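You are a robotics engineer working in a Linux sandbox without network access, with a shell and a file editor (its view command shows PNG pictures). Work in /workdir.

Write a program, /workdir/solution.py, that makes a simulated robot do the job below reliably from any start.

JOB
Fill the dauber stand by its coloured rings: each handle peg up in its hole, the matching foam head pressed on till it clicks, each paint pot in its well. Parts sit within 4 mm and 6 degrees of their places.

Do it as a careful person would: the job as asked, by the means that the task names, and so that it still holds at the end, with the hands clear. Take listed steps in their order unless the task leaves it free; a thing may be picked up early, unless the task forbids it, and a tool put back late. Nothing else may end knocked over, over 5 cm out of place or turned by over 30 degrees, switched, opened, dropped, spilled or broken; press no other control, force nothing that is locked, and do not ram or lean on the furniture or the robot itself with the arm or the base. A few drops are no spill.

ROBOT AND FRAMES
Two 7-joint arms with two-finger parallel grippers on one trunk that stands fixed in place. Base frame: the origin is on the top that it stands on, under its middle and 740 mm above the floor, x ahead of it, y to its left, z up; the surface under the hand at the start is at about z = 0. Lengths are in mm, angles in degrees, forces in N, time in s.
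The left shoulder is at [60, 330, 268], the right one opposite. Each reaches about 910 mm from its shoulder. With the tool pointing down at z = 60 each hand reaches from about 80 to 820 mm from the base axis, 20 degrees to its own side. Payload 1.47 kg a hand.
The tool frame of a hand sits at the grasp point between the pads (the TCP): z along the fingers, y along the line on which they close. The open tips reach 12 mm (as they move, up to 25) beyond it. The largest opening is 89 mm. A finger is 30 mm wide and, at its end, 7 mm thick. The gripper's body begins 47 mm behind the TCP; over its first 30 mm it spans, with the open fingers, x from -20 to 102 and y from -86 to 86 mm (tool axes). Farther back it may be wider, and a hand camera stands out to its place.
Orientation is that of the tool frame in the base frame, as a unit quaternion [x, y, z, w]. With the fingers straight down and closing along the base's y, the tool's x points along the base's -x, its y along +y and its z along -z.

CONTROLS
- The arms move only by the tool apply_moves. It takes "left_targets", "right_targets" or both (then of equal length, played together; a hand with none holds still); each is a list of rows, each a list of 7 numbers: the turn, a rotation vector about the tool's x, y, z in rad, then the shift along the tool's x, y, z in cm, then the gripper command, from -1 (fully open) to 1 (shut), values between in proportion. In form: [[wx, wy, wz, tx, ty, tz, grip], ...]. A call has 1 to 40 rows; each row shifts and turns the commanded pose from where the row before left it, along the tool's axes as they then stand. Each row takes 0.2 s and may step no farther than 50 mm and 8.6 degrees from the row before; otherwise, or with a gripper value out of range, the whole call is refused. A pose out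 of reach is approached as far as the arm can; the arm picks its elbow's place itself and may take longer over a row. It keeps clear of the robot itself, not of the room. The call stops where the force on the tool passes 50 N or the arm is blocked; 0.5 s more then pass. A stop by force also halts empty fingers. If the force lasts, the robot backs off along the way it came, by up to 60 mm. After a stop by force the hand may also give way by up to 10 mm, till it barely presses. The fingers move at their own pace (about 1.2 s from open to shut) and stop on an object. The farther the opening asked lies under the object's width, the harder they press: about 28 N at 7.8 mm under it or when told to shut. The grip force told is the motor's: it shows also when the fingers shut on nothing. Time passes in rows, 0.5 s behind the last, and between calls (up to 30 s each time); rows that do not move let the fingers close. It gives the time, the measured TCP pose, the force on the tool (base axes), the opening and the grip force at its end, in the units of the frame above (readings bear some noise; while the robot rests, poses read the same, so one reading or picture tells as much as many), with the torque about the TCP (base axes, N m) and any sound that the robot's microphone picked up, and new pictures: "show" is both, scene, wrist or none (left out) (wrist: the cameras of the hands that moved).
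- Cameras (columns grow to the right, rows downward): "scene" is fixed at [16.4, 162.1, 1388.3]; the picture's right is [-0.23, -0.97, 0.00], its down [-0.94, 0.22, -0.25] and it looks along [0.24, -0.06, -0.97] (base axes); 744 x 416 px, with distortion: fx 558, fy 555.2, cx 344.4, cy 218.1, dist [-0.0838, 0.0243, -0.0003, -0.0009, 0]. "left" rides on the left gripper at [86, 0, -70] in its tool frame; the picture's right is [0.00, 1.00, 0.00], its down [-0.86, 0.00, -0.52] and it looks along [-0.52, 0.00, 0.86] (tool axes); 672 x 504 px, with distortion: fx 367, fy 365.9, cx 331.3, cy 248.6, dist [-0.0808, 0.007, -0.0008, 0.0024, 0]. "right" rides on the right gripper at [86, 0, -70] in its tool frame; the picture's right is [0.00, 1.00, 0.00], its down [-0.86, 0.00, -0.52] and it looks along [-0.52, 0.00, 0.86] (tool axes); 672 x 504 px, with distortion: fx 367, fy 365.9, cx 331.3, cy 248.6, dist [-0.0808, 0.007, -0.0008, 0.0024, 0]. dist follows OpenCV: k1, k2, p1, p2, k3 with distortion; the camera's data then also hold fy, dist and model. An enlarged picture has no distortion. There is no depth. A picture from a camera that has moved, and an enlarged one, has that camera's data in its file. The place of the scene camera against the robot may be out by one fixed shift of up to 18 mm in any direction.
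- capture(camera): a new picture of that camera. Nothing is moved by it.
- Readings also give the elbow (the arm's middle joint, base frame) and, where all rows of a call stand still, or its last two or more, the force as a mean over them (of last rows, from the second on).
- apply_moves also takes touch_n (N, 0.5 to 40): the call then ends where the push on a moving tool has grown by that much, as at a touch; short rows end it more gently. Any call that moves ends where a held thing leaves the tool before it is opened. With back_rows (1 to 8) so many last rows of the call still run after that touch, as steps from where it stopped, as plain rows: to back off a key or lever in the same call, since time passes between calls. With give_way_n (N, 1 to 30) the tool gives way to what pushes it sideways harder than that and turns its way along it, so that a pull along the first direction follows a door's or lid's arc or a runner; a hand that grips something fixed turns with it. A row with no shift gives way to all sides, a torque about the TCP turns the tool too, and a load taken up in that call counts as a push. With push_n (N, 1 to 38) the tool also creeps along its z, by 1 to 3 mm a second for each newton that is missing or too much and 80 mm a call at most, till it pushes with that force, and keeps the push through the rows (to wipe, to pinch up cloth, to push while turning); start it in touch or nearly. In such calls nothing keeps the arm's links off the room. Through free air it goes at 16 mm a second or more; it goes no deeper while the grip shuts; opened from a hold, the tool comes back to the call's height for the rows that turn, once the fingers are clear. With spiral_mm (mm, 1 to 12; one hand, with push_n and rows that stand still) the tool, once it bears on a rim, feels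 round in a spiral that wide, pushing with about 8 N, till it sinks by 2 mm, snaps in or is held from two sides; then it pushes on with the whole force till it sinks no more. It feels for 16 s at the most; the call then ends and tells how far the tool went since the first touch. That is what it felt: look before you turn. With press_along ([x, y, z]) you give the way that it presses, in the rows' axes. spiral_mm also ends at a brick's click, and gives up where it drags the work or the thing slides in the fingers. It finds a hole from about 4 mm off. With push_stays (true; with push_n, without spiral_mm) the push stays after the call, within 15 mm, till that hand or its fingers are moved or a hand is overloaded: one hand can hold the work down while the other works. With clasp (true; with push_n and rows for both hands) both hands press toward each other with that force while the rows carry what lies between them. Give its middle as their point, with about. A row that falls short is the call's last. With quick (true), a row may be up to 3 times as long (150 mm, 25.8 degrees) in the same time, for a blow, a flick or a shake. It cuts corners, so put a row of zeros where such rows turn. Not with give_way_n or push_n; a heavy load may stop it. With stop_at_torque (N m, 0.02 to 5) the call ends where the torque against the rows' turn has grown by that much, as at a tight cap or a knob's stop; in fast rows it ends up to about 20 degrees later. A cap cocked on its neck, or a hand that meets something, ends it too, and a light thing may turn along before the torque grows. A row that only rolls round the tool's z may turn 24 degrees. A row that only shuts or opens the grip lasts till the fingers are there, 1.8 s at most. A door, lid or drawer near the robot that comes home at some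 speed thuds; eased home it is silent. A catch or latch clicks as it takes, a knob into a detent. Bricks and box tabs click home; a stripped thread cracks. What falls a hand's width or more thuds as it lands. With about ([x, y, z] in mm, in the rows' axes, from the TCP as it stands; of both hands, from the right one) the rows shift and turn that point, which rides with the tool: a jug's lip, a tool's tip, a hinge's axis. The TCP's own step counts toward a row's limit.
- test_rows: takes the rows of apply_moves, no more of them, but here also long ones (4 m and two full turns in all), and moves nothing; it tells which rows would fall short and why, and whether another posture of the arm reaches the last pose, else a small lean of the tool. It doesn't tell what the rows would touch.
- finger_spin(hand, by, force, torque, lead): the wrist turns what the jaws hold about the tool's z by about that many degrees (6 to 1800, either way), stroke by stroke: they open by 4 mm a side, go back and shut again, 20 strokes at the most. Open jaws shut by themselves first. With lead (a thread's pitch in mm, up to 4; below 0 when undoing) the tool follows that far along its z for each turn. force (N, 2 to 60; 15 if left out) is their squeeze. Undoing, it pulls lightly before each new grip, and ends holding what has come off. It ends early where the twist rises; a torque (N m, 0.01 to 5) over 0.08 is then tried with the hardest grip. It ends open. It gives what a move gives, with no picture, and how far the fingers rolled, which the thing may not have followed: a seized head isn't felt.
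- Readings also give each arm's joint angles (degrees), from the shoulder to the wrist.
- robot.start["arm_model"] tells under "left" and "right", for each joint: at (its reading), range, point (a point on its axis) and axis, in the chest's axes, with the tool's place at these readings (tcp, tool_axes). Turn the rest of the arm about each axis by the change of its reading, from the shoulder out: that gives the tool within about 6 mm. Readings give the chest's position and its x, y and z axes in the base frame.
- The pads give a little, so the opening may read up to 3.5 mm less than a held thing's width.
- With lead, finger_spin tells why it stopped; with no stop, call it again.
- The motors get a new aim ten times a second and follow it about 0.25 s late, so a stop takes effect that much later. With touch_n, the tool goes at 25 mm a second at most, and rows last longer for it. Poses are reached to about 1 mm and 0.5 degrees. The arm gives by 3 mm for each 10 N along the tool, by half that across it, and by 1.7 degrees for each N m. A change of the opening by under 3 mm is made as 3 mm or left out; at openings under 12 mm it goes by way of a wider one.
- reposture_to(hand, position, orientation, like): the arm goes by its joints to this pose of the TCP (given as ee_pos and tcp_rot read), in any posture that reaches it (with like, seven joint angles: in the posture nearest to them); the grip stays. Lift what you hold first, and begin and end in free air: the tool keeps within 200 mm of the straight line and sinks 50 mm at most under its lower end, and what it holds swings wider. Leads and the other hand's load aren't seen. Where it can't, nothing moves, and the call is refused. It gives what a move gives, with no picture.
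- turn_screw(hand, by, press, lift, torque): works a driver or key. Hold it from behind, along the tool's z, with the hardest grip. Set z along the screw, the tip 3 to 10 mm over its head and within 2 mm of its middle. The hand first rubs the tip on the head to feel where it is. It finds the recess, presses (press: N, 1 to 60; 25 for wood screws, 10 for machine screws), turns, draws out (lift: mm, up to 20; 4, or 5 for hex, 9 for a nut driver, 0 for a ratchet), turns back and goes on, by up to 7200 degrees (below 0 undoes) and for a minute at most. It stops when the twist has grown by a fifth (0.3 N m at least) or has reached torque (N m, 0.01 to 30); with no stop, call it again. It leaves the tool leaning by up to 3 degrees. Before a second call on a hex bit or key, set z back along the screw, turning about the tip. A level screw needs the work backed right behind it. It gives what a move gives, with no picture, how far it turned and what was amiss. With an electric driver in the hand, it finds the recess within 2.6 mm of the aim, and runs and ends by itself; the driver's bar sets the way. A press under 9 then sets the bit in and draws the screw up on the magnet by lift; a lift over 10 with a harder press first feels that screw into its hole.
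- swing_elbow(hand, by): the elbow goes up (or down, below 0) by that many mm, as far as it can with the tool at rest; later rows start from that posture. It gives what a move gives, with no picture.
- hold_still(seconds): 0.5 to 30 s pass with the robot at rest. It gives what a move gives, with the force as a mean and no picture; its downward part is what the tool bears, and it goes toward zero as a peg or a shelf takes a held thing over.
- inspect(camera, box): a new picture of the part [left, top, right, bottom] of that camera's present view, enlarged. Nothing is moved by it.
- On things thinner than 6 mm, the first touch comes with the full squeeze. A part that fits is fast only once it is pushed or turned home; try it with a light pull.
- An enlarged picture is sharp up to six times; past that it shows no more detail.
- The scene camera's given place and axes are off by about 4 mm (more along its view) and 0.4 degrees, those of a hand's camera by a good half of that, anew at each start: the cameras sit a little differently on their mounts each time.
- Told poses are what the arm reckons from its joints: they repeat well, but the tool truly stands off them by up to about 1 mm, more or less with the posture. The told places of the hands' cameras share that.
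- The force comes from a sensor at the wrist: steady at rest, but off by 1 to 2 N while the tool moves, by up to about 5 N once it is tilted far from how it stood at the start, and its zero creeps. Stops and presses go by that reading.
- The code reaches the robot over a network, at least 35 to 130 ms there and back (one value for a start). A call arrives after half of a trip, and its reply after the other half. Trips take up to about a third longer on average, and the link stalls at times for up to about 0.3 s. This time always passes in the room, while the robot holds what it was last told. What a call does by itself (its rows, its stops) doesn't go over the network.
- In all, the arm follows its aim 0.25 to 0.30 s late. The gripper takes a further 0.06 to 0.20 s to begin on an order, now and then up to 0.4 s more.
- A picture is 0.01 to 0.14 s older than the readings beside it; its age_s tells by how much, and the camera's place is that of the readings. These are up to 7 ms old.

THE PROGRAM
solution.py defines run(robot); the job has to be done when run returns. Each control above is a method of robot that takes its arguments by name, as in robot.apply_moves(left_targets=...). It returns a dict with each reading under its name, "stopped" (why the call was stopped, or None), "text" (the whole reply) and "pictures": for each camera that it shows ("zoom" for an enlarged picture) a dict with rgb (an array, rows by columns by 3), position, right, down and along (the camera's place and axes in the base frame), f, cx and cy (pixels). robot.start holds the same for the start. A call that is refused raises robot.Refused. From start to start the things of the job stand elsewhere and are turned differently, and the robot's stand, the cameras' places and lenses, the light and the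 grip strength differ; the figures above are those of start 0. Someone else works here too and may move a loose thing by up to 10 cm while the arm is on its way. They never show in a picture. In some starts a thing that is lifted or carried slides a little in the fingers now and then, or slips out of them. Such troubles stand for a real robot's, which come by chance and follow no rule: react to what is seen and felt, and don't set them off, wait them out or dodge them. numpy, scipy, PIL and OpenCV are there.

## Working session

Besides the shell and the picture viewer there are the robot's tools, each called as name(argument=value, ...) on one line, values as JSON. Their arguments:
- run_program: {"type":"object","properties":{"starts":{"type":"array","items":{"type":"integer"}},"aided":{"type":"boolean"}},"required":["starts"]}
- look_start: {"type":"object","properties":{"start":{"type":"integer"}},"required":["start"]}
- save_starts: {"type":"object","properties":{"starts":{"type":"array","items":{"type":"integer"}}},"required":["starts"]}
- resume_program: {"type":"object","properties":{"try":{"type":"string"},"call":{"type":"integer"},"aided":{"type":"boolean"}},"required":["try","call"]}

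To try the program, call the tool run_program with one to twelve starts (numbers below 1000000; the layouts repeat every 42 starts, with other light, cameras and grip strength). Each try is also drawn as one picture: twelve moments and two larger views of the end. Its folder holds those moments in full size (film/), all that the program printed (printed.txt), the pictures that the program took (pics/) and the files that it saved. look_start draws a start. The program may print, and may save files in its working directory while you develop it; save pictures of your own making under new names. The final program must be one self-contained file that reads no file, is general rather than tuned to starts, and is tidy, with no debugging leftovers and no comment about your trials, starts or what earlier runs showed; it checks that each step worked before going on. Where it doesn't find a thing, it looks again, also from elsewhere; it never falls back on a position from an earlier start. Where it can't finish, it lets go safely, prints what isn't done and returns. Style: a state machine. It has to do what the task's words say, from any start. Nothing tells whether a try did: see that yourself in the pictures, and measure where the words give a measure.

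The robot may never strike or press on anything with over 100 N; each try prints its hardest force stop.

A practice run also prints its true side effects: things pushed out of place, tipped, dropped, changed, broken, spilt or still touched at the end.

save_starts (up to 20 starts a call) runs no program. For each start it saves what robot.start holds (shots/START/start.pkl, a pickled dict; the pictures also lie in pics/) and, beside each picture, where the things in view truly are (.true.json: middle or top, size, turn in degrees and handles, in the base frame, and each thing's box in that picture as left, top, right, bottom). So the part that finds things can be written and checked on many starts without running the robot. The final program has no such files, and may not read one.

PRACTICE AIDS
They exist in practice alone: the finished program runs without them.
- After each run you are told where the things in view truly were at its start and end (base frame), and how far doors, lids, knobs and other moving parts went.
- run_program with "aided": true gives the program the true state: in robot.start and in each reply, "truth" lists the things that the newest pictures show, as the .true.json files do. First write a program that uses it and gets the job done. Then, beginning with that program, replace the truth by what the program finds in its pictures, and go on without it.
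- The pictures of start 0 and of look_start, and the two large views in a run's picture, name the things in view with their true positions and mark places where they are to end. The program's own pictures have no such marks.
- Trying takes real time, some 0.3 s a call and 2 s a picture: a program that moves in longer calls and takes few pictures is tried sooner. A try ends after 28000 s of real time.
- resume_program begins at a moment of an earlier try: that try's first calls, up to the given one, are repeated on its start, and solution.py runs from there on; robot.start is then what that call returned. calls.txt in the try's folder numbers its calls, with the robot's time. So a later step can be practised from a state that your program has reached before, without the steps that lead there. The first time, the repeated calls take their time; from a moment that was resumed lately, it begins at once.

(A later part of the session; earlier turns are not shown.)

```bash
cd /workdir; cat src/p2_room.py src/p3_eyes.py
```

```text
# ---------------------------------------------------------------------------------------- arms and room

class Arm:
    """Kinematics of one arm.  Joint vectors come in batches, (n, 7), in radians."""

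    def __init__(self, model, chest):
        self.at = np.radians(model["at"])
        self.limits = np.radians(model["range"])
        self.points = np.array(model["point"]) + chest
        self.axes = unit(model["axis"])
        self.tcp = np.array(model["tcp"]) + chest
        self.tool = Rotation.from_matrix(np.transpose(model["tool_axes"])).as_matrix()
        self.skews = np.cross(np.eye(3), self.axes[:, None, :])
        self.shoulder = self.points[0]
        self.sense = np.sign(self.axes[0, 2])

    def forward(self, q):
        """Points on the joints' axes, the axes, and the tool's pose."""
        angles = (q - self.at)[:, :, None, None]
        turns = np.eye(3) + np.sin(angles) * self.skews + (1 - np.cos(angles)) * (self.skews @ self.skews)
        R, t = np.broadcast_to(np.eye(3), (len(q), 3, 3)), np.zeros((len(q), 3))
        points, axes = np.empty((len(q), 7, 3)), np.empty((len(q), 7, 3))
        for i in range(7):
            points[:, i], axes[:, i] = R @ self.points[i] + t, R @ self.axes[i]
            R = R @ turns[:, i]
            t = points[:, i] - R @ self.points[i]
        return points, axes, Pose(R @ self.tcp + t, R @ self.tool)

    def linearise(self, q, goal):
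        points, axes, tool = self.forward(q)
        jacobian = np.concatenate([np.cross(axes, tool.p[:, None] - points) / 300.0, axes], axis=2)
        error = np.concatenate([(goal.p - tool.p) / 300.0, rotvec_of(goal.R @ tool.R.transpose(0, 2, 1))], axis=1)
        return jacobian.transpose(0, 2, 1), error

    def approach(self, q, goal, rounds):
        """Least joint motion toward the goal, as the arm itself does it; also the error left."""
        for _ in range(rounds):
            jacobian, error = self.linearise(q, goal)
            back = jacobian.transpose(0, 2, 1)
            step = (back @ np.linalg.solve(jacobian @ back + 1e-5 * np.eye(6), error[:, :, None]))[:, :, 0]
            q = q + step / np.maximum(1.0, np.abs(step).max(axis=1, keepdims=True) / 0.5)
        return q, np.linalg.norm(error, axis=1)

    def follow(self, q, path):
        """The postures along a path of poses, or None where the arm could not follow it smoothly."""
        postures = [q]
        for p, R in zip(*path):
            q, error = self.approach(q[None], Pose(p, R), 2)
            q = q[0]
            if error[0] > 0.03 or self.slack(q) < 2.0 or np.abs(q - postures[-1]).max() > 0.6:
                return None
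            postures.append(q)
        return np.array(postures[1:])

    def postures_for(self, goals):
        """Postures with the elbow in different places for each goal: (index of the goal, posture)."""
        swivels = np.radians([-80, -55, -30, 0, 30, 55, 80])
        index = np.repeat(np.arange(len(goals.p)), len(swivels))
        goal = Pose(goals.p[index], goals.R[index])
        swivel = np.tile(swivels, len(goals.p))
        wrist = goal.p - 247.0 * goal.R[:, :, 2] - self.shoulder
        reach = np.hypot(wrist[:, 0], wrist[:, 1])
        q = np.tile(np.radians([0.0, 0.0, 0.0, 0.0, 0.0, 60.0, 0.0]), (len(index), 1))
        q[:, 0], q[:, 2] = self.sense * np.arctan2(wrist[:, 1], wrist[:, 0]) + swivel, -swivel
        q[:, 1] = np.radians(np.interp(reach, [150, 400, 700], [-55, -10, 50]))
        q[:, 3] = np.radians(np.interp(reach, [150, 400, 700], [165, 135, 50]))
        _, axes, tool = self.forward(q)
        side, wanted = tool.R[:, :, 1], goal.R[:, :, 1]
        q[:, 6] = np.arctan2((np.cross(side, wanted) * axes[:, 6]).sum(axis=1), (side * wanted).sum(axis=1))
        q, error = self.approach(q, goal, 10)
        q[:, ::2] = np.radians(wrapped(np.degrees(q[:, ::2])))
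        good = (error < 1e-3) & (self.slack(q) > 4.0)
        return index[good], q[good]

    def slack(self, q):
        """Degrees to the nearest joint limit."""
        return np.degrees(np.minimum(q - self.limits[:, 0], self.limits[:, 1] - q).min(axis=-1))

    def awkwardness(self, q):
        """Grows near joint limits and singular postures, and as the elbow drops to a side."""
        points, _, tool = self.forward(q)
        ease = np.linalg.svd(self.linearise(q, tool)[0], compute_uv=False)[:, -1]
        return (np.maximum(0.0, 14.0 - self.slack(q)) + 150.0 * np.maximum(0.0, 0.2 - ease)
                + 0.05 * np.maximum(0.0, 520.0 - points[:, 3, 2]))

    def balls(self, q):
        """Balls that wrap the links from the upper arm to the wrist: centres (n, k, 3), radii (k,)."""
        points, axes, tool = self.forward(q)
        shoulder, upper, elbow, wrist, flange = (points[:, i] for i in (0, 2, 3, 4, 6))
        crook = wrist + axes[:, 4] * ((elbow - wrist) * axes[:, 4]).sum(axis=1, keepdims=True)
        knuckle = flange - 97.0 * tool.R[:, :, 2]
        centres = [shoulder + share * (upper - shoulder) for share in (0.35, 0.7)] + [elbow]
        centres += [crook + share * (wrist - crook) for share in (0.1, 0.35, 0.6, 0.8, 1.0)]
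        centres += [knuckle, (knuckle + flange) / 2]
        return np.stack(centres, axis=1), np.array([70.0, 70, 85, 65, 60, 62, 70, 68, 55, 50]), tool


def fingertip(opening):
    """How far the fingertips reach beyond the TCP; they swing on 55 mm links."""
    return math.sqrt(55.0 ** 2 - (opening / 2 - 9.0) ** 2) - 30.0


def hand_balls(opening):
    """The hand as balls (x, y, z, radius) in the tool frame; the thin fingers are a cloud of points."""
    tip, half = fingertip(opening), opening / 2
    balls = [(92, 0, -80, 22), (60, 0, -103, 13), (-47, 0, -89, 19), (-47, 0, -108, 19),
             (0, 0, -130, 42), (0, 0, -165, 45)]
    for side in (-1, 1):
        for back, thickness in ((0, 7), (12, 11), (25, 14), (38, 20)):
            balls += [(x, side * (half + y), tip - back, 0) for x in (-15, 0, 15) for y in (0, thickness)]
        balls += [(0, side * (half + 21), tip - 60, 15), (0, side * max(half + 28, 45), tip - 82, 15),
                  (0, side * 22, -72, 26), (0, side * 25, -100, 32)]
    return np.array(balls, float)


def gap_to_box(points, low, high):
    outside = np.maximum(np.asarray(low) - points, points - np.asarray(high))
    return np.linalg.norm(np.maximum(outside, 0.0), axis=-1) + np.minimum(outside.max(axis=-1), 0.0)


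def gap_to_pillars(points, pillars):
    """Distance to the nearest of some upright cylinders (x, y, radius, bottom, top)."""
    x, y, radius, bottom, top = np.transpose(pillars)
    out = np.hypot(points[..., 0, None] - x, points[..., 1, None] - y) - radius
    over = np.maximum(points[..., 2, None] - top, bottom - points[..., 2, None])
    gaps = np.hypot(np.maximum(out, 0.0), np.maximum(over, 0.0)) + np.minimum(np.maximum(out, over), 0.0)
    return gaps.min(axis=-1)


def gap_to_rod(points, a, b):
    a, b = np.asarray(a, float), np.asarray(b, float)
    share = np.clip((points - a) @ (b - a) / ((b - a) @ (b - a)), 0.0, 1.0)
    return np.linalg.norm(points - a - share[..., None] * (b - a), axis=-1)


class Room:
    """Everything that the hands and arms have to keep clear of."""
    WALL_BEYOND_BOARD = 150.0       # the room's walls run this close past the board's left and far edges
    SILL_DEPTH, SILL_Z, SILL_END = 50.0, (240.0, 295.0), 130.0

    def __init__(self, shoulders):
        self.shoulders = shoulders
        self.stand = self.board = None
        self.parts = {}
        self.sockets = []

    def floor_at(self, point):
        on_stand = self.stand.to_local(point)
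        if np.all(np.abs(on_stand[:2]) < STAND_HALF):
            return HOLE_TOP if on_stand[0] > STAND_STEP else WELL_TOP
        return BOARD_TOP if self.on_board_by(point) > 0 else 0.0

    def on_board_by(self, point):
        """How far inside the board's outline a point lies; below 0 outside."""
        return float((BOARD_HALF - np.abs(self.board.to_local(point)[:2])).min())

    def wall_limits(self):
        if self.board is None:
            return 720.0, 400.0
        return self.board.xy + BOARD_HALF + self.WALL_BEYOND_BOARD

    def work_area(self):
        """The ranges of x and y in which a part may lie."""
        x, y = self.board.xy
        return (-70.0, x + BOARD_HALF[0] + 110.0), (y - BOARD_HALF[1] - 190.0, y + BOARD_HALF[1] + 135.0)

    def gap_to_things(self, points, skip=()):
        """Distance to the table and what is on it.  Before the survey, all below 160 mm counts as taken."""
        if self.stand is None or self.board is None:
            return points[..., 2] - 160.0
        low = points[..., 2] < 260.0
        gaps = np.where(low, points[..., 2], points[..., 2] - 150.0)
        near = points[low]
        if len(near):
            on_stand = self.stand.to_local(near)
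            found = [gaps[low], gap_to_box(self.board.to_local(near), [*-BOARD_HALF, -50.0], [*BOARD_HALF, BOARD_TOP]),
                     gap_to_box(on_stand, [*-STAND_HALF, -50.0], [*STAND_HALF, WELL_TOP]),
                     gap_to_box(on_stand, [STAND_STEP, -STAND_HALF[1], -50.0], [*STAND_HALF, HOLE_TOP])]
            pillars = [(*xy, SOCKET_RADIUS, -50.0, SOCKET_TOP) for xy in self.sockets]
            pillars += [pillar for part in self.parts.values() if part not in skip for pillar in part.pillars]
            pillars = np.reshape(pillars, (-1, 5))
            close = gap_to_box(pillars[:, :2], near[:, :2].min(axis=0), near[:, :2].max(axis=0)) < 130.0
            if close.any():
                found.append(gap_to_pillars(near, pillars[close]))
            gaps[low] = np.min(found, axis=0)
        return gaps

    def hides(self, points, eye, skip=()):
        """Which points the eye cannot see for the things in front of them."""
        steps = np.concatenate([np.arange(2.0, 20.0, 3.0), np.arange(20.0, 170.0, 8.0)])
        return self.gap_to_things(points[:, None] + steps[:, None] * unit(eye - points)[:, None], skip).min(axis=1) < -0.5

    def gap_to_walls(self, points):
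        far, left = self.wall_limits()
        sill = gap_to_box(points, [-900.0, left - self.SILL_DEPTH, self.SILL_Z[0]],
                          [self.SILL_END, left + 100.0, self.SILL_Z[1]])
        return np.minimum(np.minimum(far - points[..., 0], left - points[..., 1]), sill)

    def gap_to_trunk(self, points):
        """Distance to the mast between the arms."""
        return np.min([gap_to_pillars(points, [(0.0, 0.0, 50.0, -50.0, 60.0)]),
                       gap_to_box(points, [-100.0, -28.0, 50.0], [70.0, 28.0, 125.0]),
                       gap_to_rod(points, [-7.0, 0.0, 135.0], [-165.0, 0.0, 740.0]) - 20.0], axis=0)

    def gap_to_pedestal(self, points, hand):
        x, y = self.shoulders[hand][:2]
        return gap_to_pillars(points, [(x, y, 64.0, -50.0, 15.0), (x, y, 48.0, -50.0, 170.0),
                                       (x, y, 85.0, 170.0, 320.0)])

    def gap_to_robot(self, points):
        return np.min([self.gap_to_trunk(points), *(self.gap_to_pedestal(points, hand) for hand in HANDS)], axis=0)

    def hand_clearance(self, poses, balls, skip=()):
        """For each tool pose, the least room around the hand."""
        points = poses.p[:, None] + balls[:, :3] @ poses.R.transpose(0, 2, 1)
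        gaps = self.gap_to_things(points, skip) - balls[:, 3]
        stout = balls[:, 3] > 0
        gaps[:, stout] -= 3.0
        fixed = np.minimum(self.gap_to_robot(points) - 4.0, self.gap_to_walls(points))
        return np.minimum(gaps, fixed - balls[:, 3]).min(axis=1)


# ---------------------------------------------------------------------------------------- finding things

# How each kind can come to rest: (profile, tilt of its axis, directions of the tilt to try).  The usual way is first.
RESTS = {"pot": [("pot", 0, 1), ("pot", 90, 16), ("pot", 180, 1)],
         "head": [("head", 0, 1), ("head", 88, 16), ("head", 167, 6)],
         "handle": [("handle in socket", 0, 1), ("handle", 0, 1), ("handle", 87, 40)]}
EDGE_TILT = 18.0                    # of a part that stands half on the board

Find = namedtuple("Find", "score pose profile floor")
NOTHING = Find(0.0, None, None, None)


class Part:
    def __init__(self, kind, colour):
        self.kind, self.colour, self.name = kind, colour, f"{COLOURS[colour]} {kind}"
        self.shapes = {profile: Solid(PROFILES[profile], colour) for profile, _, _ in RESTS[kind]}
        self.solid = self.shapes[kind]
        self.pose, self.pillars = None, []
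        self.score = 0.0            # of the sighting that gave the pose; 0 when it is only a guess
        self.profile = kind
        self.placed = False

    @property
    def middle(self):
        return placed(self.pose, self.solid.middle)

    @property
    def axis(self):
        return self.pose.R[:, 2]

    @property
    def tilt(self):
        return angle_between(self.axis, UP)

    def balls(self):
        """Balls along the axis that wrap the part: (height, radius)."""
        if self.kind == "handle":
            return np.array([(h, 7.0) for h in range(5, 80, 10)] + [(82.0, 11.0), (92.0, 6.0)])
        return np.array([(14.0, 21.5), (self.solid.length - 15.0, 22.0)])

    def put(self, pose):
        """Note where the part is, and the upright cylinders that it takes up."""
        self.pose = pose
        if pose is None:
            self.pillars, self.score = [], 0.0
        elif self.tilt > 8.0:
            spots = ((placed(pose, h * UP), r) for h, r in self.balls())
            self.pillars = [(x, y, r, z - r, z + r) for (x, y, z), r in spots]
        else:
            bands = ((0, 79, 6.5), (79, 86, 10.5), (86, 96, 4.5)) if self.kind == "handle" else (
                (0, self.solid.length, self.solid.radius),)
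            self.pillars = [(*placed(pose, (low + high) / 2 * UP)[:2], r, pose.p[2] + low, pose.p[2] + high)
                            for low, high, r in bands]


def moved(pose, pivot, x):
    """A pose shifted by x[:3] and tipped by x[3:5] degrees about a point of its own."""
    R = pose.R @ turn(np.radians([x[3], x[4], 0.0]))
    return Pose(placed(pose, pivot) + x[:3] - R @ pivot, R)


def blobs(picture, material, z, areas):
    """Middles, at a height, of the patches of a material whose area in mm2 lies in a range."""
    mask = ((picture.likeness[..., material] > 0.5) & picture.free).astype(np.uint8)
    _, _, stats, centres = cv2.connectedComponentsWithStats(cv2.morphologyEx(mask, cv2.MORPH_OPEN, np.ones((2, 2))))
    if len(centres) < 2:
        return np.zeros((0, 2))
    sight = picture.at_height(centres[1:], z) - picture.pose.p
    sizes = stats[1:, cv2.CC_STAT_AREA] * ((sight @ picture.pose.R[:, 2]) / picture.focal[0]) ** 2
    return centres[1:][(sizes > areas[0]) & (sizes < areas[1])]


def round_spots(picture, points, radius, count):
    """Of some points, those around which the picture best shows the outline of a pale ball."""
    pixels = picture.project(points)
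    points = points[picture.lookup(picture.free, pixels) & (picture.lookup(picture.likeness, pixels, WHITE) > 0.3)]
    sight = unit(points - picture.pose.p)
    one = unit(np.cross(sight, picture.pose.R[:, 0]))
    rim = np.einsum("kj,jnc->nkc", circle(16)[:, :2], np.stack([one, np.cross(sight, one)]))
    width = max(2.5, 1.5 * picture.mm_per_pixel(points.mean(axis=0))) if len(points) else 0.0
    inside, outside = (picture.project(points[:, None] + (radius + side) * rim) for side in (-width, width))
    fitting = contrast(picture.lookup(picture.rgb, inside), picture.lookup(picture.rgb, outside))
    scores = (fitting * picture.lookup(picture.likeness, inside, WHITE) * picture.lookup(picture.free, outside)).mean(axis=1)
    spots = []
    while len(spots) < count and len(scores) and scores.max() > 0.35:
        spots.append(points[scores.argmax()])
        scores[np.linalg.norm(points - spots[-1], axis=1) < 1.5 * radius] = 0.0
    return picture.project(np.reshape(spots, (-1, 3)))


class Eyes:
    SURE, LIKELY = 0.62, 0.42       # scores at which a sighting is taken as it is, or is worth a closer look

    def __init__(self, room):
        self.room = room
        self.cameras = {hand: Camera() for hand in HANDS}
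        self.ring_colours = [ANY] * 5       # by slot

    def hidden(self, *skip):
        return lambda points, eye: self.room.hides(points, eye, skip)

    # -- the stand and the board

    @staticmethod
    def ring_votes(picture, place):
        """For each slot and colour, the evidence for rings of that colour there."""
        votes = np.zeros((5, len(COLOURS)))
        for x, z, rim in ((HOLE_X, HOLE_TOP, HOLE_RING), (WELL_X, WELL_TOP, WELL_RING)):
            centres = np.column_stack([np.full(5, x), SLOT_Y, np.full(5, z)])
            on, off = (picture.project(place.to_base(centres[:, None] + r * circle(12))) for r in (rim - 3.0, rim + 3.0))
            fitting = picture.lookup(picture.likeness, on)[..., :5] * picture.lookup(picture.likeness, off, WOOD)[..., None]
            votes += ((fitting - 0.25) * picture.lookup(picture.free, on)[..., None]).mean(axis=1)
        return votes

    def find_stand(self, picture):
        """Look for the row of rings anywhere in a picture; True if it is there."""
        pixels = np.vstack([blobs(picture, colour, HOLE_TOP, (300, 1100)) for colour in range(5)])
        spots = picture.at_height(pixels, HOLE_TOP)[:, :2] if len(pixels) else []
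        guesses = []
        for a, b in itertools.permutations(spots, 2):
            if abs(np.linalg.norm(b - a) - (SLOT_Y[1] - SLOT_Y[0])) < 5.0:
                yaw = wrapped(math.degrees(math.atan2(*(b - a)[::-1])) - 90.0)
                guesses += [Place(a - (about_z(yaw) @ [HOLE_X, y, 0.0])[:2], yaw) for y in SLOT_Y[:4]]
        totals = [self.ring_votes(picture, place).max(axis=1).sum() for place in guesses]
        if max(totals, default=0.0) < 1.6:
            return False
        self.room.stand = self.fit_place(ring_shape(self.ring_colours), [picture], guesses[np.argmax(totals)], (5, 2.5), None)
        return True

    @staticmethod
    def fit_place(shape, pictures, place, reaches, hidden, spread=(30.0, 30.0, 10.0)):
        def place_of(x):
            return Place(place.xy + x[:2], place.yaw + x[2])
        return place_of(fit(shape, pictures, lambda x: place_of(x).pose, np.zeros(3), lambda x: x / spread, reaches, hidden))

    def read_rings(self, pictures):
        """Tell each slot's colour; True if every ring was seen plainly."""
        votes = sum(self.ring_votes(picture, self.room.stand) for picture in pictures)
        colours = linear_sum_assignment(-votes)[1]
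        if votes[np.arange(5), colours].min() > 0.5:
            self.ring_colours = list(colours)
        return ANY not in self.ring_colours

    def find_board(self, pictures):
        shape, stand = board_shape(), self.room.stand
        line = np.arange(-160.0, 161.0, 8.0)
        middles = stand.to_base(np.stack(np.meshgrid(line + 60.0, line, 0.0), axis=-1).reshape(-1, 3))
        edges, R = select(shape.whole.edges, slice(None, None, 2)), about_z(stand.yaw)
        votes = np.zeros(len(middles))
        for picture in pictures:
            inside, outside = (picture.project(middles[:, None] + (edges.points + side * edges.across) @ R.T)
                               for side in (-7.0, 7.0))
            wood = picture.likeness[..., WOOD]
            seen = picture.lookup(picture.free, inside) & picture.lookup(picture.free, outside)
            votes += ((picture.lookup(wood, inside) * (1.0 - picture.lookup(wood, outside)) - 0.2) * seen).sum(axis=1)
        self.room.board = self.fit_place(shape, pictures, Place(middles[votes.argmax(), :2], stand.yaw), (8, 4), None)

    def calibrate(self, camera, pictures):
        """Find how a camera really sits on its hand from views of the rings from different sides."""
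        stand, told, shape = self.room.stand, camera.told_mount, ring_shape(self.ring_colours)

        def pose_of(x):
            camera.mount = Pose(told.p + x[3:6], told.R @ turn(np.radians(x[6:9])))
            return Place(stand.xy + x[:2], stand.yaw + x[2]).pose

        x = fit(shape, pictures, pose_of, np.zeros(9), lambda x: np.append(x[3:6] / 2.0, x[6:] / 0.2), (7, 4, 2, 2),
                self.hidden())
        pose = pose_of(x)
        self.room.stand = Place(stand.xy + x[:2], stand.yaw + x[2])
        if not self.read_rings(pictures):
            return 0.0
        white = self.ring_colours.index(WHITE)
        spots = placed(pose, [HOLE_X, SLOT_Y[white], HOLE_TOP] + (HOLE_RING - 4.0) * circle(24))
        casts = [picture.cast + picture.lookup(picture.chroma, pixel)
                 for picture in pictures for pixel in picture.project(spots) if picture.lookup(picture.free, pixel)]
        if casts:
            camera.cast = np.median(casts, axis=0)
        return min(Sighting(picture, shape, pose, self.hidden()).score() for picture in pictures)

    # -- loose parts

    def floors_near(self, point):
        room = self.room
        return {room.floor_at(spot) for spot in np.vstack([point, point + 14.0 * circle(6)])}

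    def guesses(self, part, spot, rests):
        """The ways in which a part might rest near a spot: (profile, floor, axes)."""
        for floor in self.floors_near(spot):
            for profile, tilt, count in rests:
                yield profile, floor, math.sin(math.radians(tilt)) * circle(count) + math.cos(math.radians(tilt)) * UP
        if len(rests) > 1 and part.kind != "handle" and -28.0 < self.room.on_board_by(spot) < 8.0:
            outward = min(about_z(self.room.board.yaw + 90.0 * np.arange(4))[:, :, 0],
                          key=lambda way: self.room.on_board_by(spot + 10.0 * way))
            yield part.kind, 0.0, [unit(UP + math.tan(math.radians(EDGE_TILT)) * outward)]

    def search(self, part, pictures, pixel, rests, reach):
        """The resting pose, with its middle within some mm of a pixel of the first picture, that fits best."""
        picture, finds = pictures[0], []
        spot = picture.at_height(pixel, 30.0)[0]
        reach /= picture.mm_per_pixel(spot)
        for profile, floor, axes in self.guesses(part, spot, rests):
            shape, best = part.shapes[profile], Find(0.0, None, profile, floor)
            for axis in axes:
                z, R = floor + shape.rest_height(axis), frame_around(axis)
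                sighting = Sighting(picture, shape, Pose(picture.at_height(pixel, z)[0] - R @ shape.middle, R))
                shift, score = sighting.slide(reach, max(2.0, reach / 8)) if sighting.is_usable() else (None, 0.0)
                if score > best.score:
                    best = Find(score, Pose(picture.at_height(pixel + shift, z)[0] - R @ shape.middle, R), profile, floor)
            finds.append(best)
        finds.sort(key=lambda find: -find.score)
        finds = [self.settle(part, pictures, find) for find in finds[:4] if find.score > max(0.25, 0.65 * finds[0].score)]
        return max(finds, key=lambda find: find.score, default=NOTHING)

    def settle(self, part, pictures, find):
        """Refine a resting pose; the height and the tilt give only a little."""
        shape, tilt = part.shapes[find.profile], angle_between(find.pose.R[:, 2], UP)
        hidden = self.hidden(part)
        give = 0.3 if tilt < 5.0 else 2.0

        def pose_of(x):
            return moved(find.pose, shape.middle, x)

        def prior(x):
            tipped = x[3:] if tilt < 5.0 or tilt > 175.0 else [angle_between(pose_of(x).R[:, 2], UP) - tilt]
            return np.concatenate([x[:2] / 20.0, [x[2] / (0.5 * give)], np.divide(tipped, give), x[3:] / 30.0])

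        pose = pose_of(fit(shape, pictures, pose_of, np.zeros(5), prior, (5, 3, 2), hidden))
        sightings = [Sighting(picture, shape, pose, hidden) for picture in pictures]
        shares = np.array([sighting.share for sighting in sightings])
        score = np.dot([sighting.score() for sighting in sightings], shares) / max(shares.sum(), 1e-6)
        return find._replace(score=float(score * ramp(shares.max(), 0.25, 0.65)), pose=pose)

    def seeds(self, part, picture):
        """Pixels at which a picture might show a part."""
        if part.kind == "pot":
            pixels = blobs(picture, BLACK, 40.0, (120, 1800))
        elif part.colour != WHITE:
            pixels = blobs(picture, part.colour, 35.0, (250, 2200) if part.kind == "head" else (40, 1200))
        elif part.kind == "handle":
            pixels = np.vstack([blobs(picture, WHITE, 35.0, (40, 1200)), blobs(picture, WOOD, 35.0, (60, 450))])
        else:
            grid = np.stack(np.meshgrid(*(np.arange(low, high, 3.0) for low, high in self.room.work_area()), 30.0), -1)
            pixels = round_spots(picture, grid.reshape(-1, 3), part.solid.radius, 6)
        return [pixel for pixel in pixels if self.is_vacant(part, picture, pixel)]

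    def is_vacant(self, part, picture, pixel):
        """Whether a pixel looks into the work area, and at nothing that is known to be there."""
        room, spot = self.room, picture.at_height(pixel, 25.0)[0]
        low, high = np.transpose(room.work_area())
        if np.any(spot[:2] < low) or np.any(spot[:2] > high) or room.gap_to_robot(spot) < 8.0:
            return False
        unsure = [other for other in room.parts.values() if other is part or other.score < self.SURE]
        floor = room.floor_at(picture.at_height(pixel, WELL_TOP)[0])
        return not room.hides(picture.at_height(pixel, floor + 4.0), picture.pose.p, unsure)[0]
```

```bash
cd /workdir; cat src/p4_rig.py; cat dev/collect.py
```

```text
# ---------------------------------------------------------------------------------------- motion

class Blocked(Exception):
    """A move could not be planned, or it did not end where it should."""


@dataclass
class Way:
    """A pose to work at, the pose in free air from which it is approached, and a posture for that."""
    choice: int
    goal: Pose
    hover: Pose
    posture: np.ndarray
    cost: float


class Rig:
    ROW_MM, ROW_DEGREES = 46.0, 8.3
    TRANSIT_GAP = 15.0              # room kept around a hand on its way
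    LANE_X = 330.0                  # a lane this far ahead is clear of the trunk
    WORK_GAP = 1.5                  # room needed where it takes or puts a part

    def __init__(self, robot):
        self.robot = robot
        self.reading = robot.start
        chest = np.array(robot.start["chest position"])
        self.arms = {hand: Arm(robot.start["arm_model"][hand], chest) for hand in HANDS}
        self.room = Room({hand: arm.shoulder for hand, arm in self.arms.items()})
        self.aim = {hand: self.measured(hand) for hand in HANDS}
        self.opening = dict.fromkeys(HANDS, FULL_OPENING)
        self.load = dict.fromkeys(HANDS)        # balls around the held part, in the tool frame
        self.heard = []

    # -- readings

    def measured(self, hand):
        return Pose(np.array(self.reading[hand + "_ee_pos"]),
                    Rotation.from_quat(self.reading[hand + "_tcp_rot"]).as_matrix())

    def joints(self, hand):
        return np.radians(self.reading[hand + "_joint angles"])

    def width(self, hand):
        return self.reading[hand + "_width"]

    def call(self, control, **arguments):
        try:
            self.reading = getattr(self.robot, control)(**arguments)
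        except self.robot.Refused as refusal:
            raise Blocked(f"{control} was refused: {refusal}") from refusal
        self.heard += [line for line in self.reading["text"].splitlines() if line.startswith("heard")]
        return self.reading

    # -- plain moves

    def rows(self, hand, path):
        grip = 1.0 - 2.0 * self.opening[hand] / FULL_OPENING
        rows, last = [], self.aim[hand]
        for p, R in zip(*path):
            rows.append([*rotvec_of(last.R.T @ R).tolist(), *(last.R.T @ (p - last.p) / 10.0).tolist(), grip])
            last = Pose(p, R)
        return rows

    def path(self, start, legs, step=ROW_MM):
        """The poses, row by row, along some legs (pose, laps)."""
        pieces = []
        for number, (goal, laps) in enumerate(legs, 1):
            moves = laps or not (np.allclose(goal.p, start.p) and np.allclose(goal.R, start.R))
            if moves or (number == len(legs) and not pieces):
                pieces.append(between(start, goal, steps_between(start, goal, step, self.ROW_DEGREES, laps), laps))
            start = goal
        return Pose(*(np.concatenate(column) for column in zip(*pieces)))

    def drive(self, hand, path, **options):
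        """Run along a path; False if the arm was stopped or fell short."""
        rows = self.rows(hand, path)
        for first in range(0, len(rows), 40):
            reply = self.call("apply_moves", **{hand + "_targets": rows[first:first + 40]}, **options)
            if reply["stopped"] or "out of reach" in reply["text"]:
                self.aim[hand] = self.measured(hand)
                return False
        self.aim[hand] = Pose(path.p[-1], path.R[-1])
        return True

    def line(self, hand, goal, step=ROW_MM, **options):
        return self.drive(hand, self.path(self.aim[hand], [(goal, 0)], step), **options)

    def shift(self, hand, by, step=ROW_MM, **options):
        aim = self.aim[hand]
        return self.line(hand, Pose(aim.p + by, aim.R), step, **options)

    def grip(self, hand, opening):
        self.opening[hand] = opening
        self.shift(hand, np.zeros(3))
        return self.width(hand)

    def in_reach(self, hand, path):
        """The robot's own word on whether it can run a path without meeting itself."""
        rows = self.rows(hand, path)
        return "every row is in reach" in self.robot.test_rows(**{hand + "_targets": rows[:40]})["text"]

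    # -- clearance

    def hand_shape(self, hand, opening=None):
        """The hand with what it holds."""
        if self.load[hand] is not None:
            return np.vstack([hand_balls(self.width(hand)), self.load[hand]])
        return hand_balls(self.opening[hand] if opening is None else opening)

    def other_arm(self, hand):
        other = HANDS[hand == "left"]
        centres, radii, tool = self.arms[other].balls(self.joints(other)[None])
        balls = hand_balls(self.width(other))
        balls = np.vstack([balls[balls[:, 3] > 0], [0.0, 0.0, 0.0, 55.0]])
        return np.vstack([centres[0], tool.p + balls[:, :3] @ tool.R[0].T]), np.append(radii, balls[:, 3])

    def arm_clearance(self, hand, postures):
        """For each posture, the least room around the arm's links, and between its hand and the other arm."""
        room, other = self.room, HANDS[hand == "left"]
        centres, radii, tool = self.arms[hand].balls(postures)
        gaps = np.min([room.gap_to_things(centres) - 10.0, room.gap_to_trunk(centres), room.gap_to_walls(centres),
                       room.gap_to_pedestal(centres, other)], axis=0)
        gaps[:, -4:] = np.minimum(gaps[:, -4:], room.gap_to_pedestal(centres[:, -4:], hand) + 5.0)
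        hand_part = np.array([[0, 0, -20, 50], [0, 40, -80, 55], [0, -40, -80, 55], [85, 0, -85, 35], [0, 0, -150, 60.0]])
        centres = np.concatenate([centres, tool.p[:, None] + hand_part[:, :3] @ tool.R.transpose(0, 2, 1)], axis=1)
        theirs, their_radii = self.other_arm(hand)
        apart = (np.linalg.norm(centres[:, :, None] - theirs, axis=-1) - their_radii).min(axis=2)
        return np.minimum((gaps - radii).min(axis=1), (apart - np.append(radii, hand_part[:, 3])).min(axis=1) - 10.0)

    def is_clear(self, hand, start, postures):
        """Whether a run of postures keeps its distance; a tight start may be left, but not made tighter."""
        postures = np.vstack([start, postures])
        postures = np.insert(postures, np.arange(1, len(postures)), (postures[1:] + postures[:-1]) / 2, axis=0)
        around_hand = self.room.hand_clearance(self.arms[hand].forward(postures)[2], self.hand_shape(hand))
        for gaps, wanted in ((around_hand, self.TRANSIT_GAP), (self.arm_clearance(hand, postures), 0.0)):
            if gaps.min() < min(wanted, gaps[0] - 1.5, gaps[-1] - 1.5):
                return False
        return True

    # -- planning

    def ways(self, hand, goals, hovers, penalties, opening=None, skip=(), keep=6):
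        """The best ways to work at one of some poses, cheapest first."""
        arm, balls = self.arms[hand], hand_balls(self.width(hand) if opening is None else opening)
        gaps = np.min([self.room.hand_clearance(Pose(goals.p + share * (hovers.p - goals.p), goals.R), balls, skip)
                       for share in (0.0, 0.2, 0.45)], axis=0)
        aloft = self.room.hand_clearance(hovers, self.hand_shape(hand, opening))
        costs = np.asarray(penalties, float) + 2.0 * np.maximum(0.0, 8.0 - gaps)
        usable = np.flatnonzero((gaps >= self.WORK_GAP) & (aloft >= 5.0))
        usable = usable[np.argsort(costs[usable], kind="stable")]
        ways = []
        for first in range(0, len(usable), 48):
            batch = usable[first:first + 48]
            if len(ways) >= keep and costs[batch[0]] > ways[keep - 1].cost:
                break
            index, postures = arm.postures_for(Pose(goals.p[batch], goals.R[batch]))
            if not len(index):
                continue
            index, raised = batch[index], postures
            for share in (0.34, 0.67, 1.0):
                step = Pose(goals.p[index] + share * (hovers.p[index] - goals.p[index]), goals.R[index])
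                raised, error = arm.approach(raised, step, 2)
            room = np.minimum(self.arm_clearance(hand, postures), self.arm_clearance(hand, raised))
            total = (costs[index] + arm.awkwardness(postures) + 0.25 * np.maximum(0.0, 40.0 - room)
                     + 0.04 * np.degrees(np.abs(raised - self.joints(hand)).max(axis=1)))
            total[(room < 0.0) | (error > 0.03) | (arm.slack(raised) < 4.0)] = np.inf
            for choice in np.unique(index[np.isfinite(total)]):
                best = np.argmin(np.where(index == choice, total, np.inf))
                ways.append(Way(choice, Pose(goals.p[choice], goals.R[choice]),
                                Pose(hovers.p[choice], hovers.R[choice]), raised[best], total[best]))
            ways.sort(key=lambda way: way.cost)
        return ways[:keep]

    def exits(self, hand, pose, posture, z):
        """Clear ways from a pose to the height z, straight up or by the lane in front: (stops, last posture)."""
        arm = self.arms[hand]
        lane = self.LANE_X, np.clip(pose.p[1], arm.shoulder[1] - 380.0, arm.shoulder[1] + 380.0)
        for points in ([(*pose.p[:2], z)], [(*lane, z)], [(*lane, pose.p[2]), (*lane, z)]):
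            stops = [Pose(np.array(point), pose.R) for point in points]
            postures = arm.follow(posture, self.path(pose, [(stop, 0) for stop in stops]))
            if postures is not None and self.is_clear(hand, posture, postures):
                yield stops, postures[-1]

    def crossings(self, hand, way, heights):
        """Pairs of a way out of the present pose and a way (backwards) into the hover pose."""
        for z in heights:
            entries = list(self.exits(hand, way.hover, way.posture, z))
            for leaving in self.exits(hand, self.aim[hand], self.joints(hand), z) if entries else ():
                for entry in entries:
                    yield leaving, entry

    def routes(self, hand, way):
        """Legs to the hover pose, the plainest first; the wrist may turn either way round."""
        start = self.aim[hand]
        top = max(start.p[2], way.hover.p[2])
        turns = (0, -1 if wrapped(yaw_of(way.hover.R) - yaw_of(start.R)) > 0 else 1)
        for laps in turns:
            yield [(way.hover, laps)]
        for (out, _), (back, _) in self.crossings(hand, way, top + np.array([0.0, 45.0, 100.0, 170.0])):
            for laps in turns:
                yield [(stop, laps * (stop is back[-1])) for stop in out + back[::-1] + [way.hover]]

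    def travel_by_rows(self, hand, way):
        arm, posture = self.arms[hand], self.joints(hand)
        descent = self.path(way.hover, [(way.goal, 0)], 25.0)
        planned = arm.follow(way.posture, descent)
        limit = 6.0 + (arm.awkwardness(planned[-1:])[0] if planned is not None else 0.0)
        for legs in self.routes(hand, way):
            path = self.path(self.aim[hand], legs)
            postures = arm.follow(posture, path)
            working = None if postures is None else arm.follow(postures[-1], descent)
            if (working is not None and arm.awkwardness(working[-1:])[0] <= limit
                    and self.arm_clearance(hand, np.vstack([postures[-1], working])).min() >= 0.0
                    and self.is_clear(hand, posture, postures) and self.in_reach(hand, path)):
                self.must(self.drive(hand, path), hand)
                return True
        return False

    def travel_by_joints(self, hand, way):
        """Change the posture high above the table, then come down."""
        top = max(self.aim[hand].p[2], way.hover.p[2])
        for (out, first), (back, last) in self.crossings(hand, way, np.unique(np.maximum(top, [230.0, 290.0, 360.0]))):
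            rise = self.path(self.aim[hand], [(stop, 0) for stop in out])
            if not (self.is_clear(hand, first, np.linspace(first, last, 25)) and self.in_reach(hand, rise)):
                continue
            self.must(self.drive(hand, rise), hand)
            try:
                self.call("reposture_to", hand=hand, position=back[-1].p.tolist(), like=np.degrees(last).tolist(),
                          orientation=Rotation.from_matrix(back[-1].R).as_quat().tolist())
            except Blocked:
                return False
            self.aim[hand] = self.measured(hand) if self.reading["stopped"] else back[-1]
            self.must(not self.reading["stopped"], hand)
            return self.travel_by_rows(hand, way)
        return False

    def must(self, arrived, hand):
        if not arrived:
            raise Blocked(f"the {hand} arm was stopped on its way: {self.reading['stopped'] or 'out of reach'}")

    def travel(self, hand, ways):
        """Go to the hover pose of the first way that works out, and return that way."""
        for way in ways:
            if self.travel_by_rows(hand, way) or self.travel_by_joints(hand, way):
                descent = self.path(self.aim[hand], [(way.goal, 0)])
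                if np.allclose(way.goal.p, way.hover.p) or self.in_reach(hand, descent):
                    return way
        raise Blocked(f"no way for the {hand} hand")

    def go_to_any(self, hand, poses, penalties=None):
        """Go to one of some poses in free air, the earlier ones preferred."""
        goals = Pose(*(np.array(column) for column in zip(*poses)))
        penalties = np.arange(len(poses)) if penalties is None else penalties
        return self.travel(hand, self.ways(hand, goals, goals, penalties, self.opening[hand]))

import pickle, time
class TPart:
    def __init__(s,t):
        s.pose=1; s.t=t
    def pillars(s):
        t=s.t; r={'handle':11,'head':21,'pot':18}[t['name'].split()[-1]]+(8 if t['tilt']>10 else 0)
        return [(t['centre'][0],t['centre'][1],r,-50,t['foot_top_z'][1])]
def run(robot):
    np.set_printoptions(precision=1,suppress=True,linewidth=200)
    rig=Rig(robot); room=rig.room; truth={}; log=[]
    def note(r):
        for t in r['truth']: truth[t['name']]=t
    def snap(h,tag):
        r=robot.capture(camera=h); note(r)
        log.append(dict(hand=h,tag=tag,pic=r['pictures'][h],width=rig.width(h),pose=tuple(rig.measured(h)),q=rig.joints(h)))
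    note(robot.start)
    def tr(tag,f):
        t0=time.process_time()
        try: f(); ok=True
        except Blocked as e: print('BLOCKED',tag,e); ok=False
        print(tag,'t',rig.reading['time'],'cpu %.1f'%(time.process_time()-t0),np.degrees(rig.joints('left')).round(),np.degrees(rig.joints('right')).round(),file=F)
        return ok
    F=open('trace.txt','w')
    if tr('survey',lambda:rig.go_to_any('right',[Pose(np.array([400.,y,z]),tool_axes(180,-14)) for y in (-220,-280,-340) for z in (350,320)])): snap('right','survey')
    if 'dauber stand' in truth: c=np.array(truth['dauber stand']['centre'][:2]); room.stand=Place(c,0); room.board=Place(c+[62,0],0)
    else: c=np.array(truth['dauber parts board']['centre'][:2]); room.board=Place(c,0); c=c-[62,0]; room.stand=Place(c,0)
    def upd():
        for n,t in truth.items():
            if n.split()[-1] in KINDS: room.parts[n]=TPart(t)
    upd()
    def park(h):
        if h=='left': ps=[Pose(np.array([x,min(c[1]+dy,560),z]),tool_axes(yaw)) for dy in (430,380) for x,z in ((330,330),(380,330)) for yaw in (180,135,90,225,270,45,0,-45)]
        else: ps=[Pose(np.array([330.,y,300]),tool_axes(yaw)) for y in (-560,-500) for yaw in (180,135,90,225,270,45,0,-45)]
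        tr('park'+h,lambda:rig.go_to_any(h,ps,np.arange(len(ps))//8))
    def view(target,yaw,dist,slant):
        R=tool_axes(yaw,slant-31); look=R@np.array([-.52,0,.86]); return Pose(target-dist*look-R@np.array([86,0,-70.]),R)
    park('right')
    if tr('survey',lambda:rig.go_to_any('left',[Pose(np.array([400.,c[1]+y,z]),tool_axes(180,-14)) for y in (200,150) for z in (350,320)])): snap('left','survey')
    upd()
    def look(h,n,k):
        t=truth[n]; tg=np.array(t['centre'],float)+(0,0,25*('handle' in n)); done=[]
        for i in range(k):
            rig.opening[h]=44 if 'handle' in n else 60
            o=[(yaw,sl) for yaw in range(0,360,30) for sl in (31,20,45,56) if all(abs(wrapped(yaw-d))>50 for d in done)]
            ps=[view(tg,yaw,185,sl) for yaw,sl in o]; w=[]
            if tr(n,lambda:w.append(rig.go_to_any(h,ps,[abs(sl-31)*.2 for yaw,sl in o]))): snap(h,n); done.append(o[w[0].choice][0])
    rng=np.random.default_rng(int(abs(robot.start['pictures']['scene']['position'][0]*10)))
    names=[n for n in truth if n.split()[-1] in KINDS]
    odd=[n for n in names if truth[n]['tilt']>5]
    want=[n for n in dict.fromkeys(odd+['white foam head']+list(rng.permutation(names)[:3])) if n in truth]
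    def hand_for(n):
        p=truth[n]['centre']; return 'left' if p[1]>30  else 'right'
    for h in HANDS:
        for yaw in ((180,110,40) if h=='left' else (180,250,320)):
            if tr('cal',lambda:rig.go_to_any(h,[view(np.array([*c,40.]),yaw+d,290,sl) for d in (0,15,-15) for sl in (15,25)])): snap(h,'cal')
        for n in want:
            if hand_for(n)==h: look(h,n,2 if n in odd else 1)
        rig.opening[h]=89
        if h=='left': park(h)
    pickle.dump(dict(log=log,truth=truth,start={k:v for k,v in robot.start.items()}),open('log.pkl','wb'))
```

```bash
cd /workdir; cat dev/vis.py dev/data.py dev/v9.py dev/fake.py dev/mont.py; ls runs; ls runs/009*; cat survey.py | head -40
```

```text
"""dev helpers: load solution pieces, make Pictures from logs, overlays"""
import numpy as np,cv2,pickle,glob,sys,time
from mont import mont
from data import logs
np.set_printoptions(precision=2,suppress=True,linewidth=220)
src=''.join(open(f).read() for f in sorted(glob.glob('/workdir/src/p*.py')))
open('/tmp/all_src.py','w').write(src)
exec(compile(src,'/tmp/all_src.py','exec'),globals())
def pictures(L,cams=None):
    cams=cams or {h:Camera() for h in HANDS}; out=[]
    for h in HANDS:
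        es=[e for e in L['log'] if e['hand']==h]; m=cams[h].told_mount
        def tcp(e):
            c=e['pic']; return c['position']-np.column_stack([c['right'],c['down'],c['along']])@m.R.T@m.p
        off=np.mean([tcp(e)-e['pose'][0] for e in es],0)
        for e in es:
            P=Picture(e['pic'],cams[h],tcp(e)-off,e['width']); P.tag=e['tag']; P.hand=h; P.raw=e['pic']['rgb']; out.append(P)
    return out,cams
def overlay(P,sights,zoom=3,box=None):
    if box is None:
        px=np.vstack([s.pixels for s in sights]); c=(px.min(0)+px.max(0))/2; r=(px.max(0)-px.min(0)).max()/2+10; box=(*(c-r),*(c+r)); zoom=300/(2*r)
    x0,y0,x1,y1=box; M=np.array([[zoom,0,-zoom*x0],[0,zoom,-zoom*y0]],float)
    im=cv2.warpAffine(np.ascontiguousarray(P.raw[...,::-1]),M,(int(round((x1-x0)*zoom)),int(round((y1-y0)*zoom))),flags=cv2.INTER_CUBIC)
    for s in sights:
        for i,p in enumerate(s.pixels):
            q=1 if s.quality is None else s.quality[i]
            cv2.circle(im,tuple(np.rint((p-[x0,y0])*zoom*16).astype(int)),16,(0,int(255*q),int(255*(1-q))),-1,cv2.LINE_AA,4)
    return im
def label(im,t): cv2.putText(im,t,(3,14),0,.45,(0,255,255),1); return im
def calib(L,Ps,h,extra=False):
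    cam=[P for P in Ps if P.hand==h][0].camera; pics=[P for P in Ps if P.hand==h and P.tag=='cal']; c=np.array(L['truth']['dauber stand']['centre'][:2])
    rings=Rings([4,3,2,1,0]); m=cam.told_mount
    def pose_of(x):
        cam.mount=Pose(m.p+x[4:7],m.R@turn(np.radians(x[7:10]))); return Pose(np.array([c[0]+x[0],c[1]+x[1],x[2]]),about_z(x[3]))
    x=fit(rings,pics,pose_of,np.zeros(10),lambda x:np.r_[x[2]/1.5,x[4:7]/3,x[7:]/.4],(8,4,2,2))
    pose=pose_of(x); S=[Sighting(P,rings,pose) for P in pics]; sc=[s.score() for s in S]
    return x,pose,S,sc
def setup(L,verbose=False):
    room=Room({'left':np.array([60,330,268.]),'right':np.array([60,-330,268.])}); eyes=Eyes(room)
    room.parts={(k,c):Part(k,c) for k in KINDS for c in range(5)}
    Ps,_=pictures(L,eyes.cameras); c=np.array(L['truth']['dauber stand']['centre'][:2])
    first=[P for P in Ps if P.hand=='right'][0]; ok=eyes.find_stand(first); 
    if ok: eyes.find_board([first])
    if verbose: print(L['name'],ok,room.stand.xy-c,round(room.stand.yaw,2),room.board.xy-c,round(room.board.yaw,2),end=' | ')
    for h in ('right','left'):
        pics=[P for P in Ps if P.hand==h and P.tag=='cal']; sc=eyes.calibrate(eyes.cameras[h],pics)
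        if verbose: print(np.array(eyes.ring_colours),'%.2f'%sc,room.stand.xy-c,eyes.cameras[h].cast,end=' | ')
    for P in Ps: P.classify()
    eyes.find_board([P for P in Ps if P.tag in('cal','survey')])
    if verbose: print(room.board.xy-c,round(room.board.yaw,2))
    return eyes,Ps
def part_of(room,name): w=name.split(); return room.parts[w[-1],COLOURS.index(w[0])]
import pickle,glob,numpy as np,cv2
def logs(pat='/workdir/runs/009_*'):
    for d in sorted(glob.glob(pat)):
        L=pickle.load(open(d+'/log.pkl','rb')); L['name']=d.split('_start')[-1]; yield L
if __name__=='__main__':
    from mont import mont
    for L in logs():
        print(L['name'],[e['tag'] for e in L['log']])
        mont([e['pic']['rgb'][...,::-1] for e in L['log'][:9]],f"/workdir/pics/c{L['name']}.png",3,600)
from vis import *
from collections import defaultdict
G=defaultdict(list); B=defaultdict(list); t0=time.time(); bad=[]; weak=[]
for L in logs():
    eyes,Ps=setup(L); room=eyes.room
    for P in Ps:
        for n,T in L['truth'].items():
            if n.split()[-1] not in KINDS: continue
            part=part_of(room,n); c=np.array(T['centre'],float); got=0
            for px in eyes.seeds(part,P):
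                f=eyes.search(part,[P],px,RESTS[part.kind][:1],{'pot':16,'head':10,'handle':24}[part.kind])
                if f.pose is None: continue
                err=np.linalg.norm(placed(f.pose,part.solid.middle)-c)
                if err<15:
                    if not T['tilt']: got=max(got,f.score)
                else:
                    B[part.name].append(f.score)
                    if f.score>.45: bad.append(label(overlay(P,[Sighting(P,part.shapes[f.profile],f.pose)]),f"{L['name']} {part.name} {f.score:.2f}"))
            s=Sighting(P,part.shapes[RESTS[part.kind][0][0]],Pose(c-part.solid.middle,np.eye(3)))
            if s.share>.95 and not T['tilt']:
                G[part.name].append(got)
                if got<.45: s.score(); weak.append(label(overlay(P,[s]),f"{L['name']} {part.name} {got:.2f}"))
print(time.time()-t0,len(bad),len(weak))
for k in sorted(G): print(k,len(G[k]),np.percentile(G[k],[0,10,30,50,90]),'false',len(B[k]),np.sort(B[k])[-3:])
if bad: mont(bad[:28],'/workdir/pics/a.png',7,220)
mont(weak[::max(1,len(weak)//35+1)],'/workdir/pics/b.png',7,220)
"""Kinematic stand-in for the robot: checks planning offline."""
import numpy as np,pickle,json,sys
class Fake:
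    class Refused(Exception): pass
    def __init__(s,S,n):
        s.S=S; s.start=pickle.load(open(f'/workdir/shots/{n}/start.pkl','rb')); th={}
        for c in ['scene','left','right']:
            for t in json.load(open(f'/workdir/shots/{n}/pics/000_{c}.true.json'))['things']: th[t['name']]=t
        s.start['truth']=list(th.values()); s.r=dict(s.start); s.t=0
        s.arm={h:S['Arm'](s.start['arm_model'][h],np.array(s.start['chest position'])) for h in ('left','right')}
        s.q={h:np.radians(s.start[h+'_joint angles']) for h in s.arm}; s.nrep=0
        s.cmd={h:S['Pose'](np.array(s.start[h+'_ee_pos']),S['Rotation'].from_quat(s.start[h+'_tcp_rot']).as_matrix()) for h in s.arm}
    def rep(s,h):
        s.r=dict(s.r); s.r[h+'_ee_pos']=s.cmd[h].p.tolist(); s.r[h+'_tcp_rot']=s.S['Rotation'].from_matrix(s.cmd[h].R).as_quat().tolist()
        s.r[h+'_joint angles']=np.degrees(s.q[h]).tolist(); s.r['time']=round(s.t,1); s.r['stopped']=None; s.r['text']=''; return s.r
    def apply_moves(s,**k):
        h='left' if 'left_targets' in k else 'right'
        for r in k[h+'_targets']:
            assert np.linalg.norm(r[:3])<.1501 and np.linalg.norm(r[3:6])<5,r
            p,R=s.cmd[h]; s.cmd[h]=s.S['Pose'](p+R@np.array(r[3:6])*10,R@s.S['turn'](r[:3])); s.t+=.2
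            s.q[h]=s.arm[h].approach(s.q[h][None],s.cmd[h],3)[0][0]; s.r[h+'_width']=(1-r[6])*44.5
        s.t+=.6; return s.rep(h)
    def test_rows(s,**k): return {'text':'every row is in reach'}
    def reposture_to(s,hand,position,orientation,like):
        s.cmd[hand]=s.S['Pose'](np.array(position),s.S['Rotation'].from_quat(orientation).as_matrix()); q=np.radians(like)
        s.t+=.7+np.degrees(abs(q-s.q[hand]).max())/50; s.q[hand]=q; s.nrep+=1; return s.rep(hand)
    def capture(s,camera): return {'truth':s.start['truth'],'pictures':{camera:None}}
if __name__=='__main__':
    import os,time; S={'__name__':'__main__'}; exec(compile(open('/workdir/solution.py').read(),'solution.py','exec'),S); os.chdir('/tmp')
    for n in sys.argv[1:]:
        f=Fake(S,int(n)); t=time.process_time(); S['run'](f); print(n,'t',f.t,'repost',f.nrep,'cpu',time.process_time()-t)
import cv2,numpy as np,sys
def mont(files,out,cols=2,w=None):
    ims=[cv2.imread(f) if isinstance(f,str) else f for f in files]
    W=w or max(i.shape[1] for i in ims)
    ims=[cv2.resize(i,(W,int(i.shape[0]*W/i.shape[1])),interpolation=cv2.INTER_AREA) for i in ims]
    H=max(i.shape[0] for i in ims)
    ims=[np.pad(i,((0,H-i.shape[0]),(0,0),(0,0))) for i in ims]
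    for i,f in zip(ims,files):
        if isinstance(f,str): cv2.putText(i,f.split('/')[-1][:-4],(5,15),0,.5,(0,255,255),1)
    while len(ims)%cols: ims.append(np.zeros_like(ims[0]))
    cv2.imwrite(out,np.vstack([np.hstack(ims[i:i+cols]) for i in range(0,len(ims),cols)]))
if __name__=='__main__':
    mont(sys.argv[4:],sys.argv[1],int(sys.argv[2]),int(sys.argv[3]) or None)
002_start1
005_start0
006_start5
007_start0
008_start0
008_start42
008_start84
009_start1
009_start10
009_start19
009_start22
009_start34
009_start6
009_start7
009_start8
runs/009_start1:
calls.txt
film
film.png
log.pkl
pics
printed.txt
solution.py
trace.txt

runs/009_start10:
calls.txt
film
film.png
log.pkl
pics
printed.txt
solution.py
trace.txt

runs/009_start19:
calls.txt
film
film.png
log.pkl
pics
printed.txt
solution.py
trace.txt

runs/009_start22:
calls.txt
film
film.png
log.pkl
pics
printed.txt
solution.py
trace.txt

runs/009_start34:
calls.txt
film
film.png
log.pkl
pics
printed.txt
solution.py
trace.txt

runs/009_start6:
calls.txt
film
film.png
log.pkl
pics
printed.txt
solution.py
trace.txt

runs/009_start7:
calls.txt
film
film.png
log.pkl
pics
printed.txt
solution.py
trace.txt

runs/009_start8:
calls.txt
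film
film.png
log.pkl
pics
printed.txt
solution.py
trace.txt
import json,pickle,numpy as np,sys
for s in range(int(sys.argv[1]),int(sys.argv[2])):
    th={}
    for c in ['scene','left','right']:
        for t in json.load(open(f'shots/{s}/pics/000_{c}.true.json'))['things']: th[t['name']]=t
    st=pickle.load(open(f'shots/{s}/start.pkl','rb'))
    print('==',s,len(th),'L',st['left_ee_pos'],'R',st['right_ee_pos'],'cam',st['pictures']['scene']['position'])
    for kind in ['stand','handle','pot','head']:
        print('   ',kind,' | '.join(f"{n.split()[0]} {t['centre'][0]:.0f},{t['centre'][1]:.0f},{t['centre'][2]:.0f}"+(f" T{t['tilt']} y{t['yaw']}" if t['tilt'] or kind=='stand' else '')+(f" {t['size']}" if kind=='stand' else '') for n,t in th.items() if n.endswith(kind)))
    o=[(n,t['centre']) for n,t in th.items() if n.split()[-1] not in ['stand','handle','pot','head']]
    if o: print('    other',o)
```

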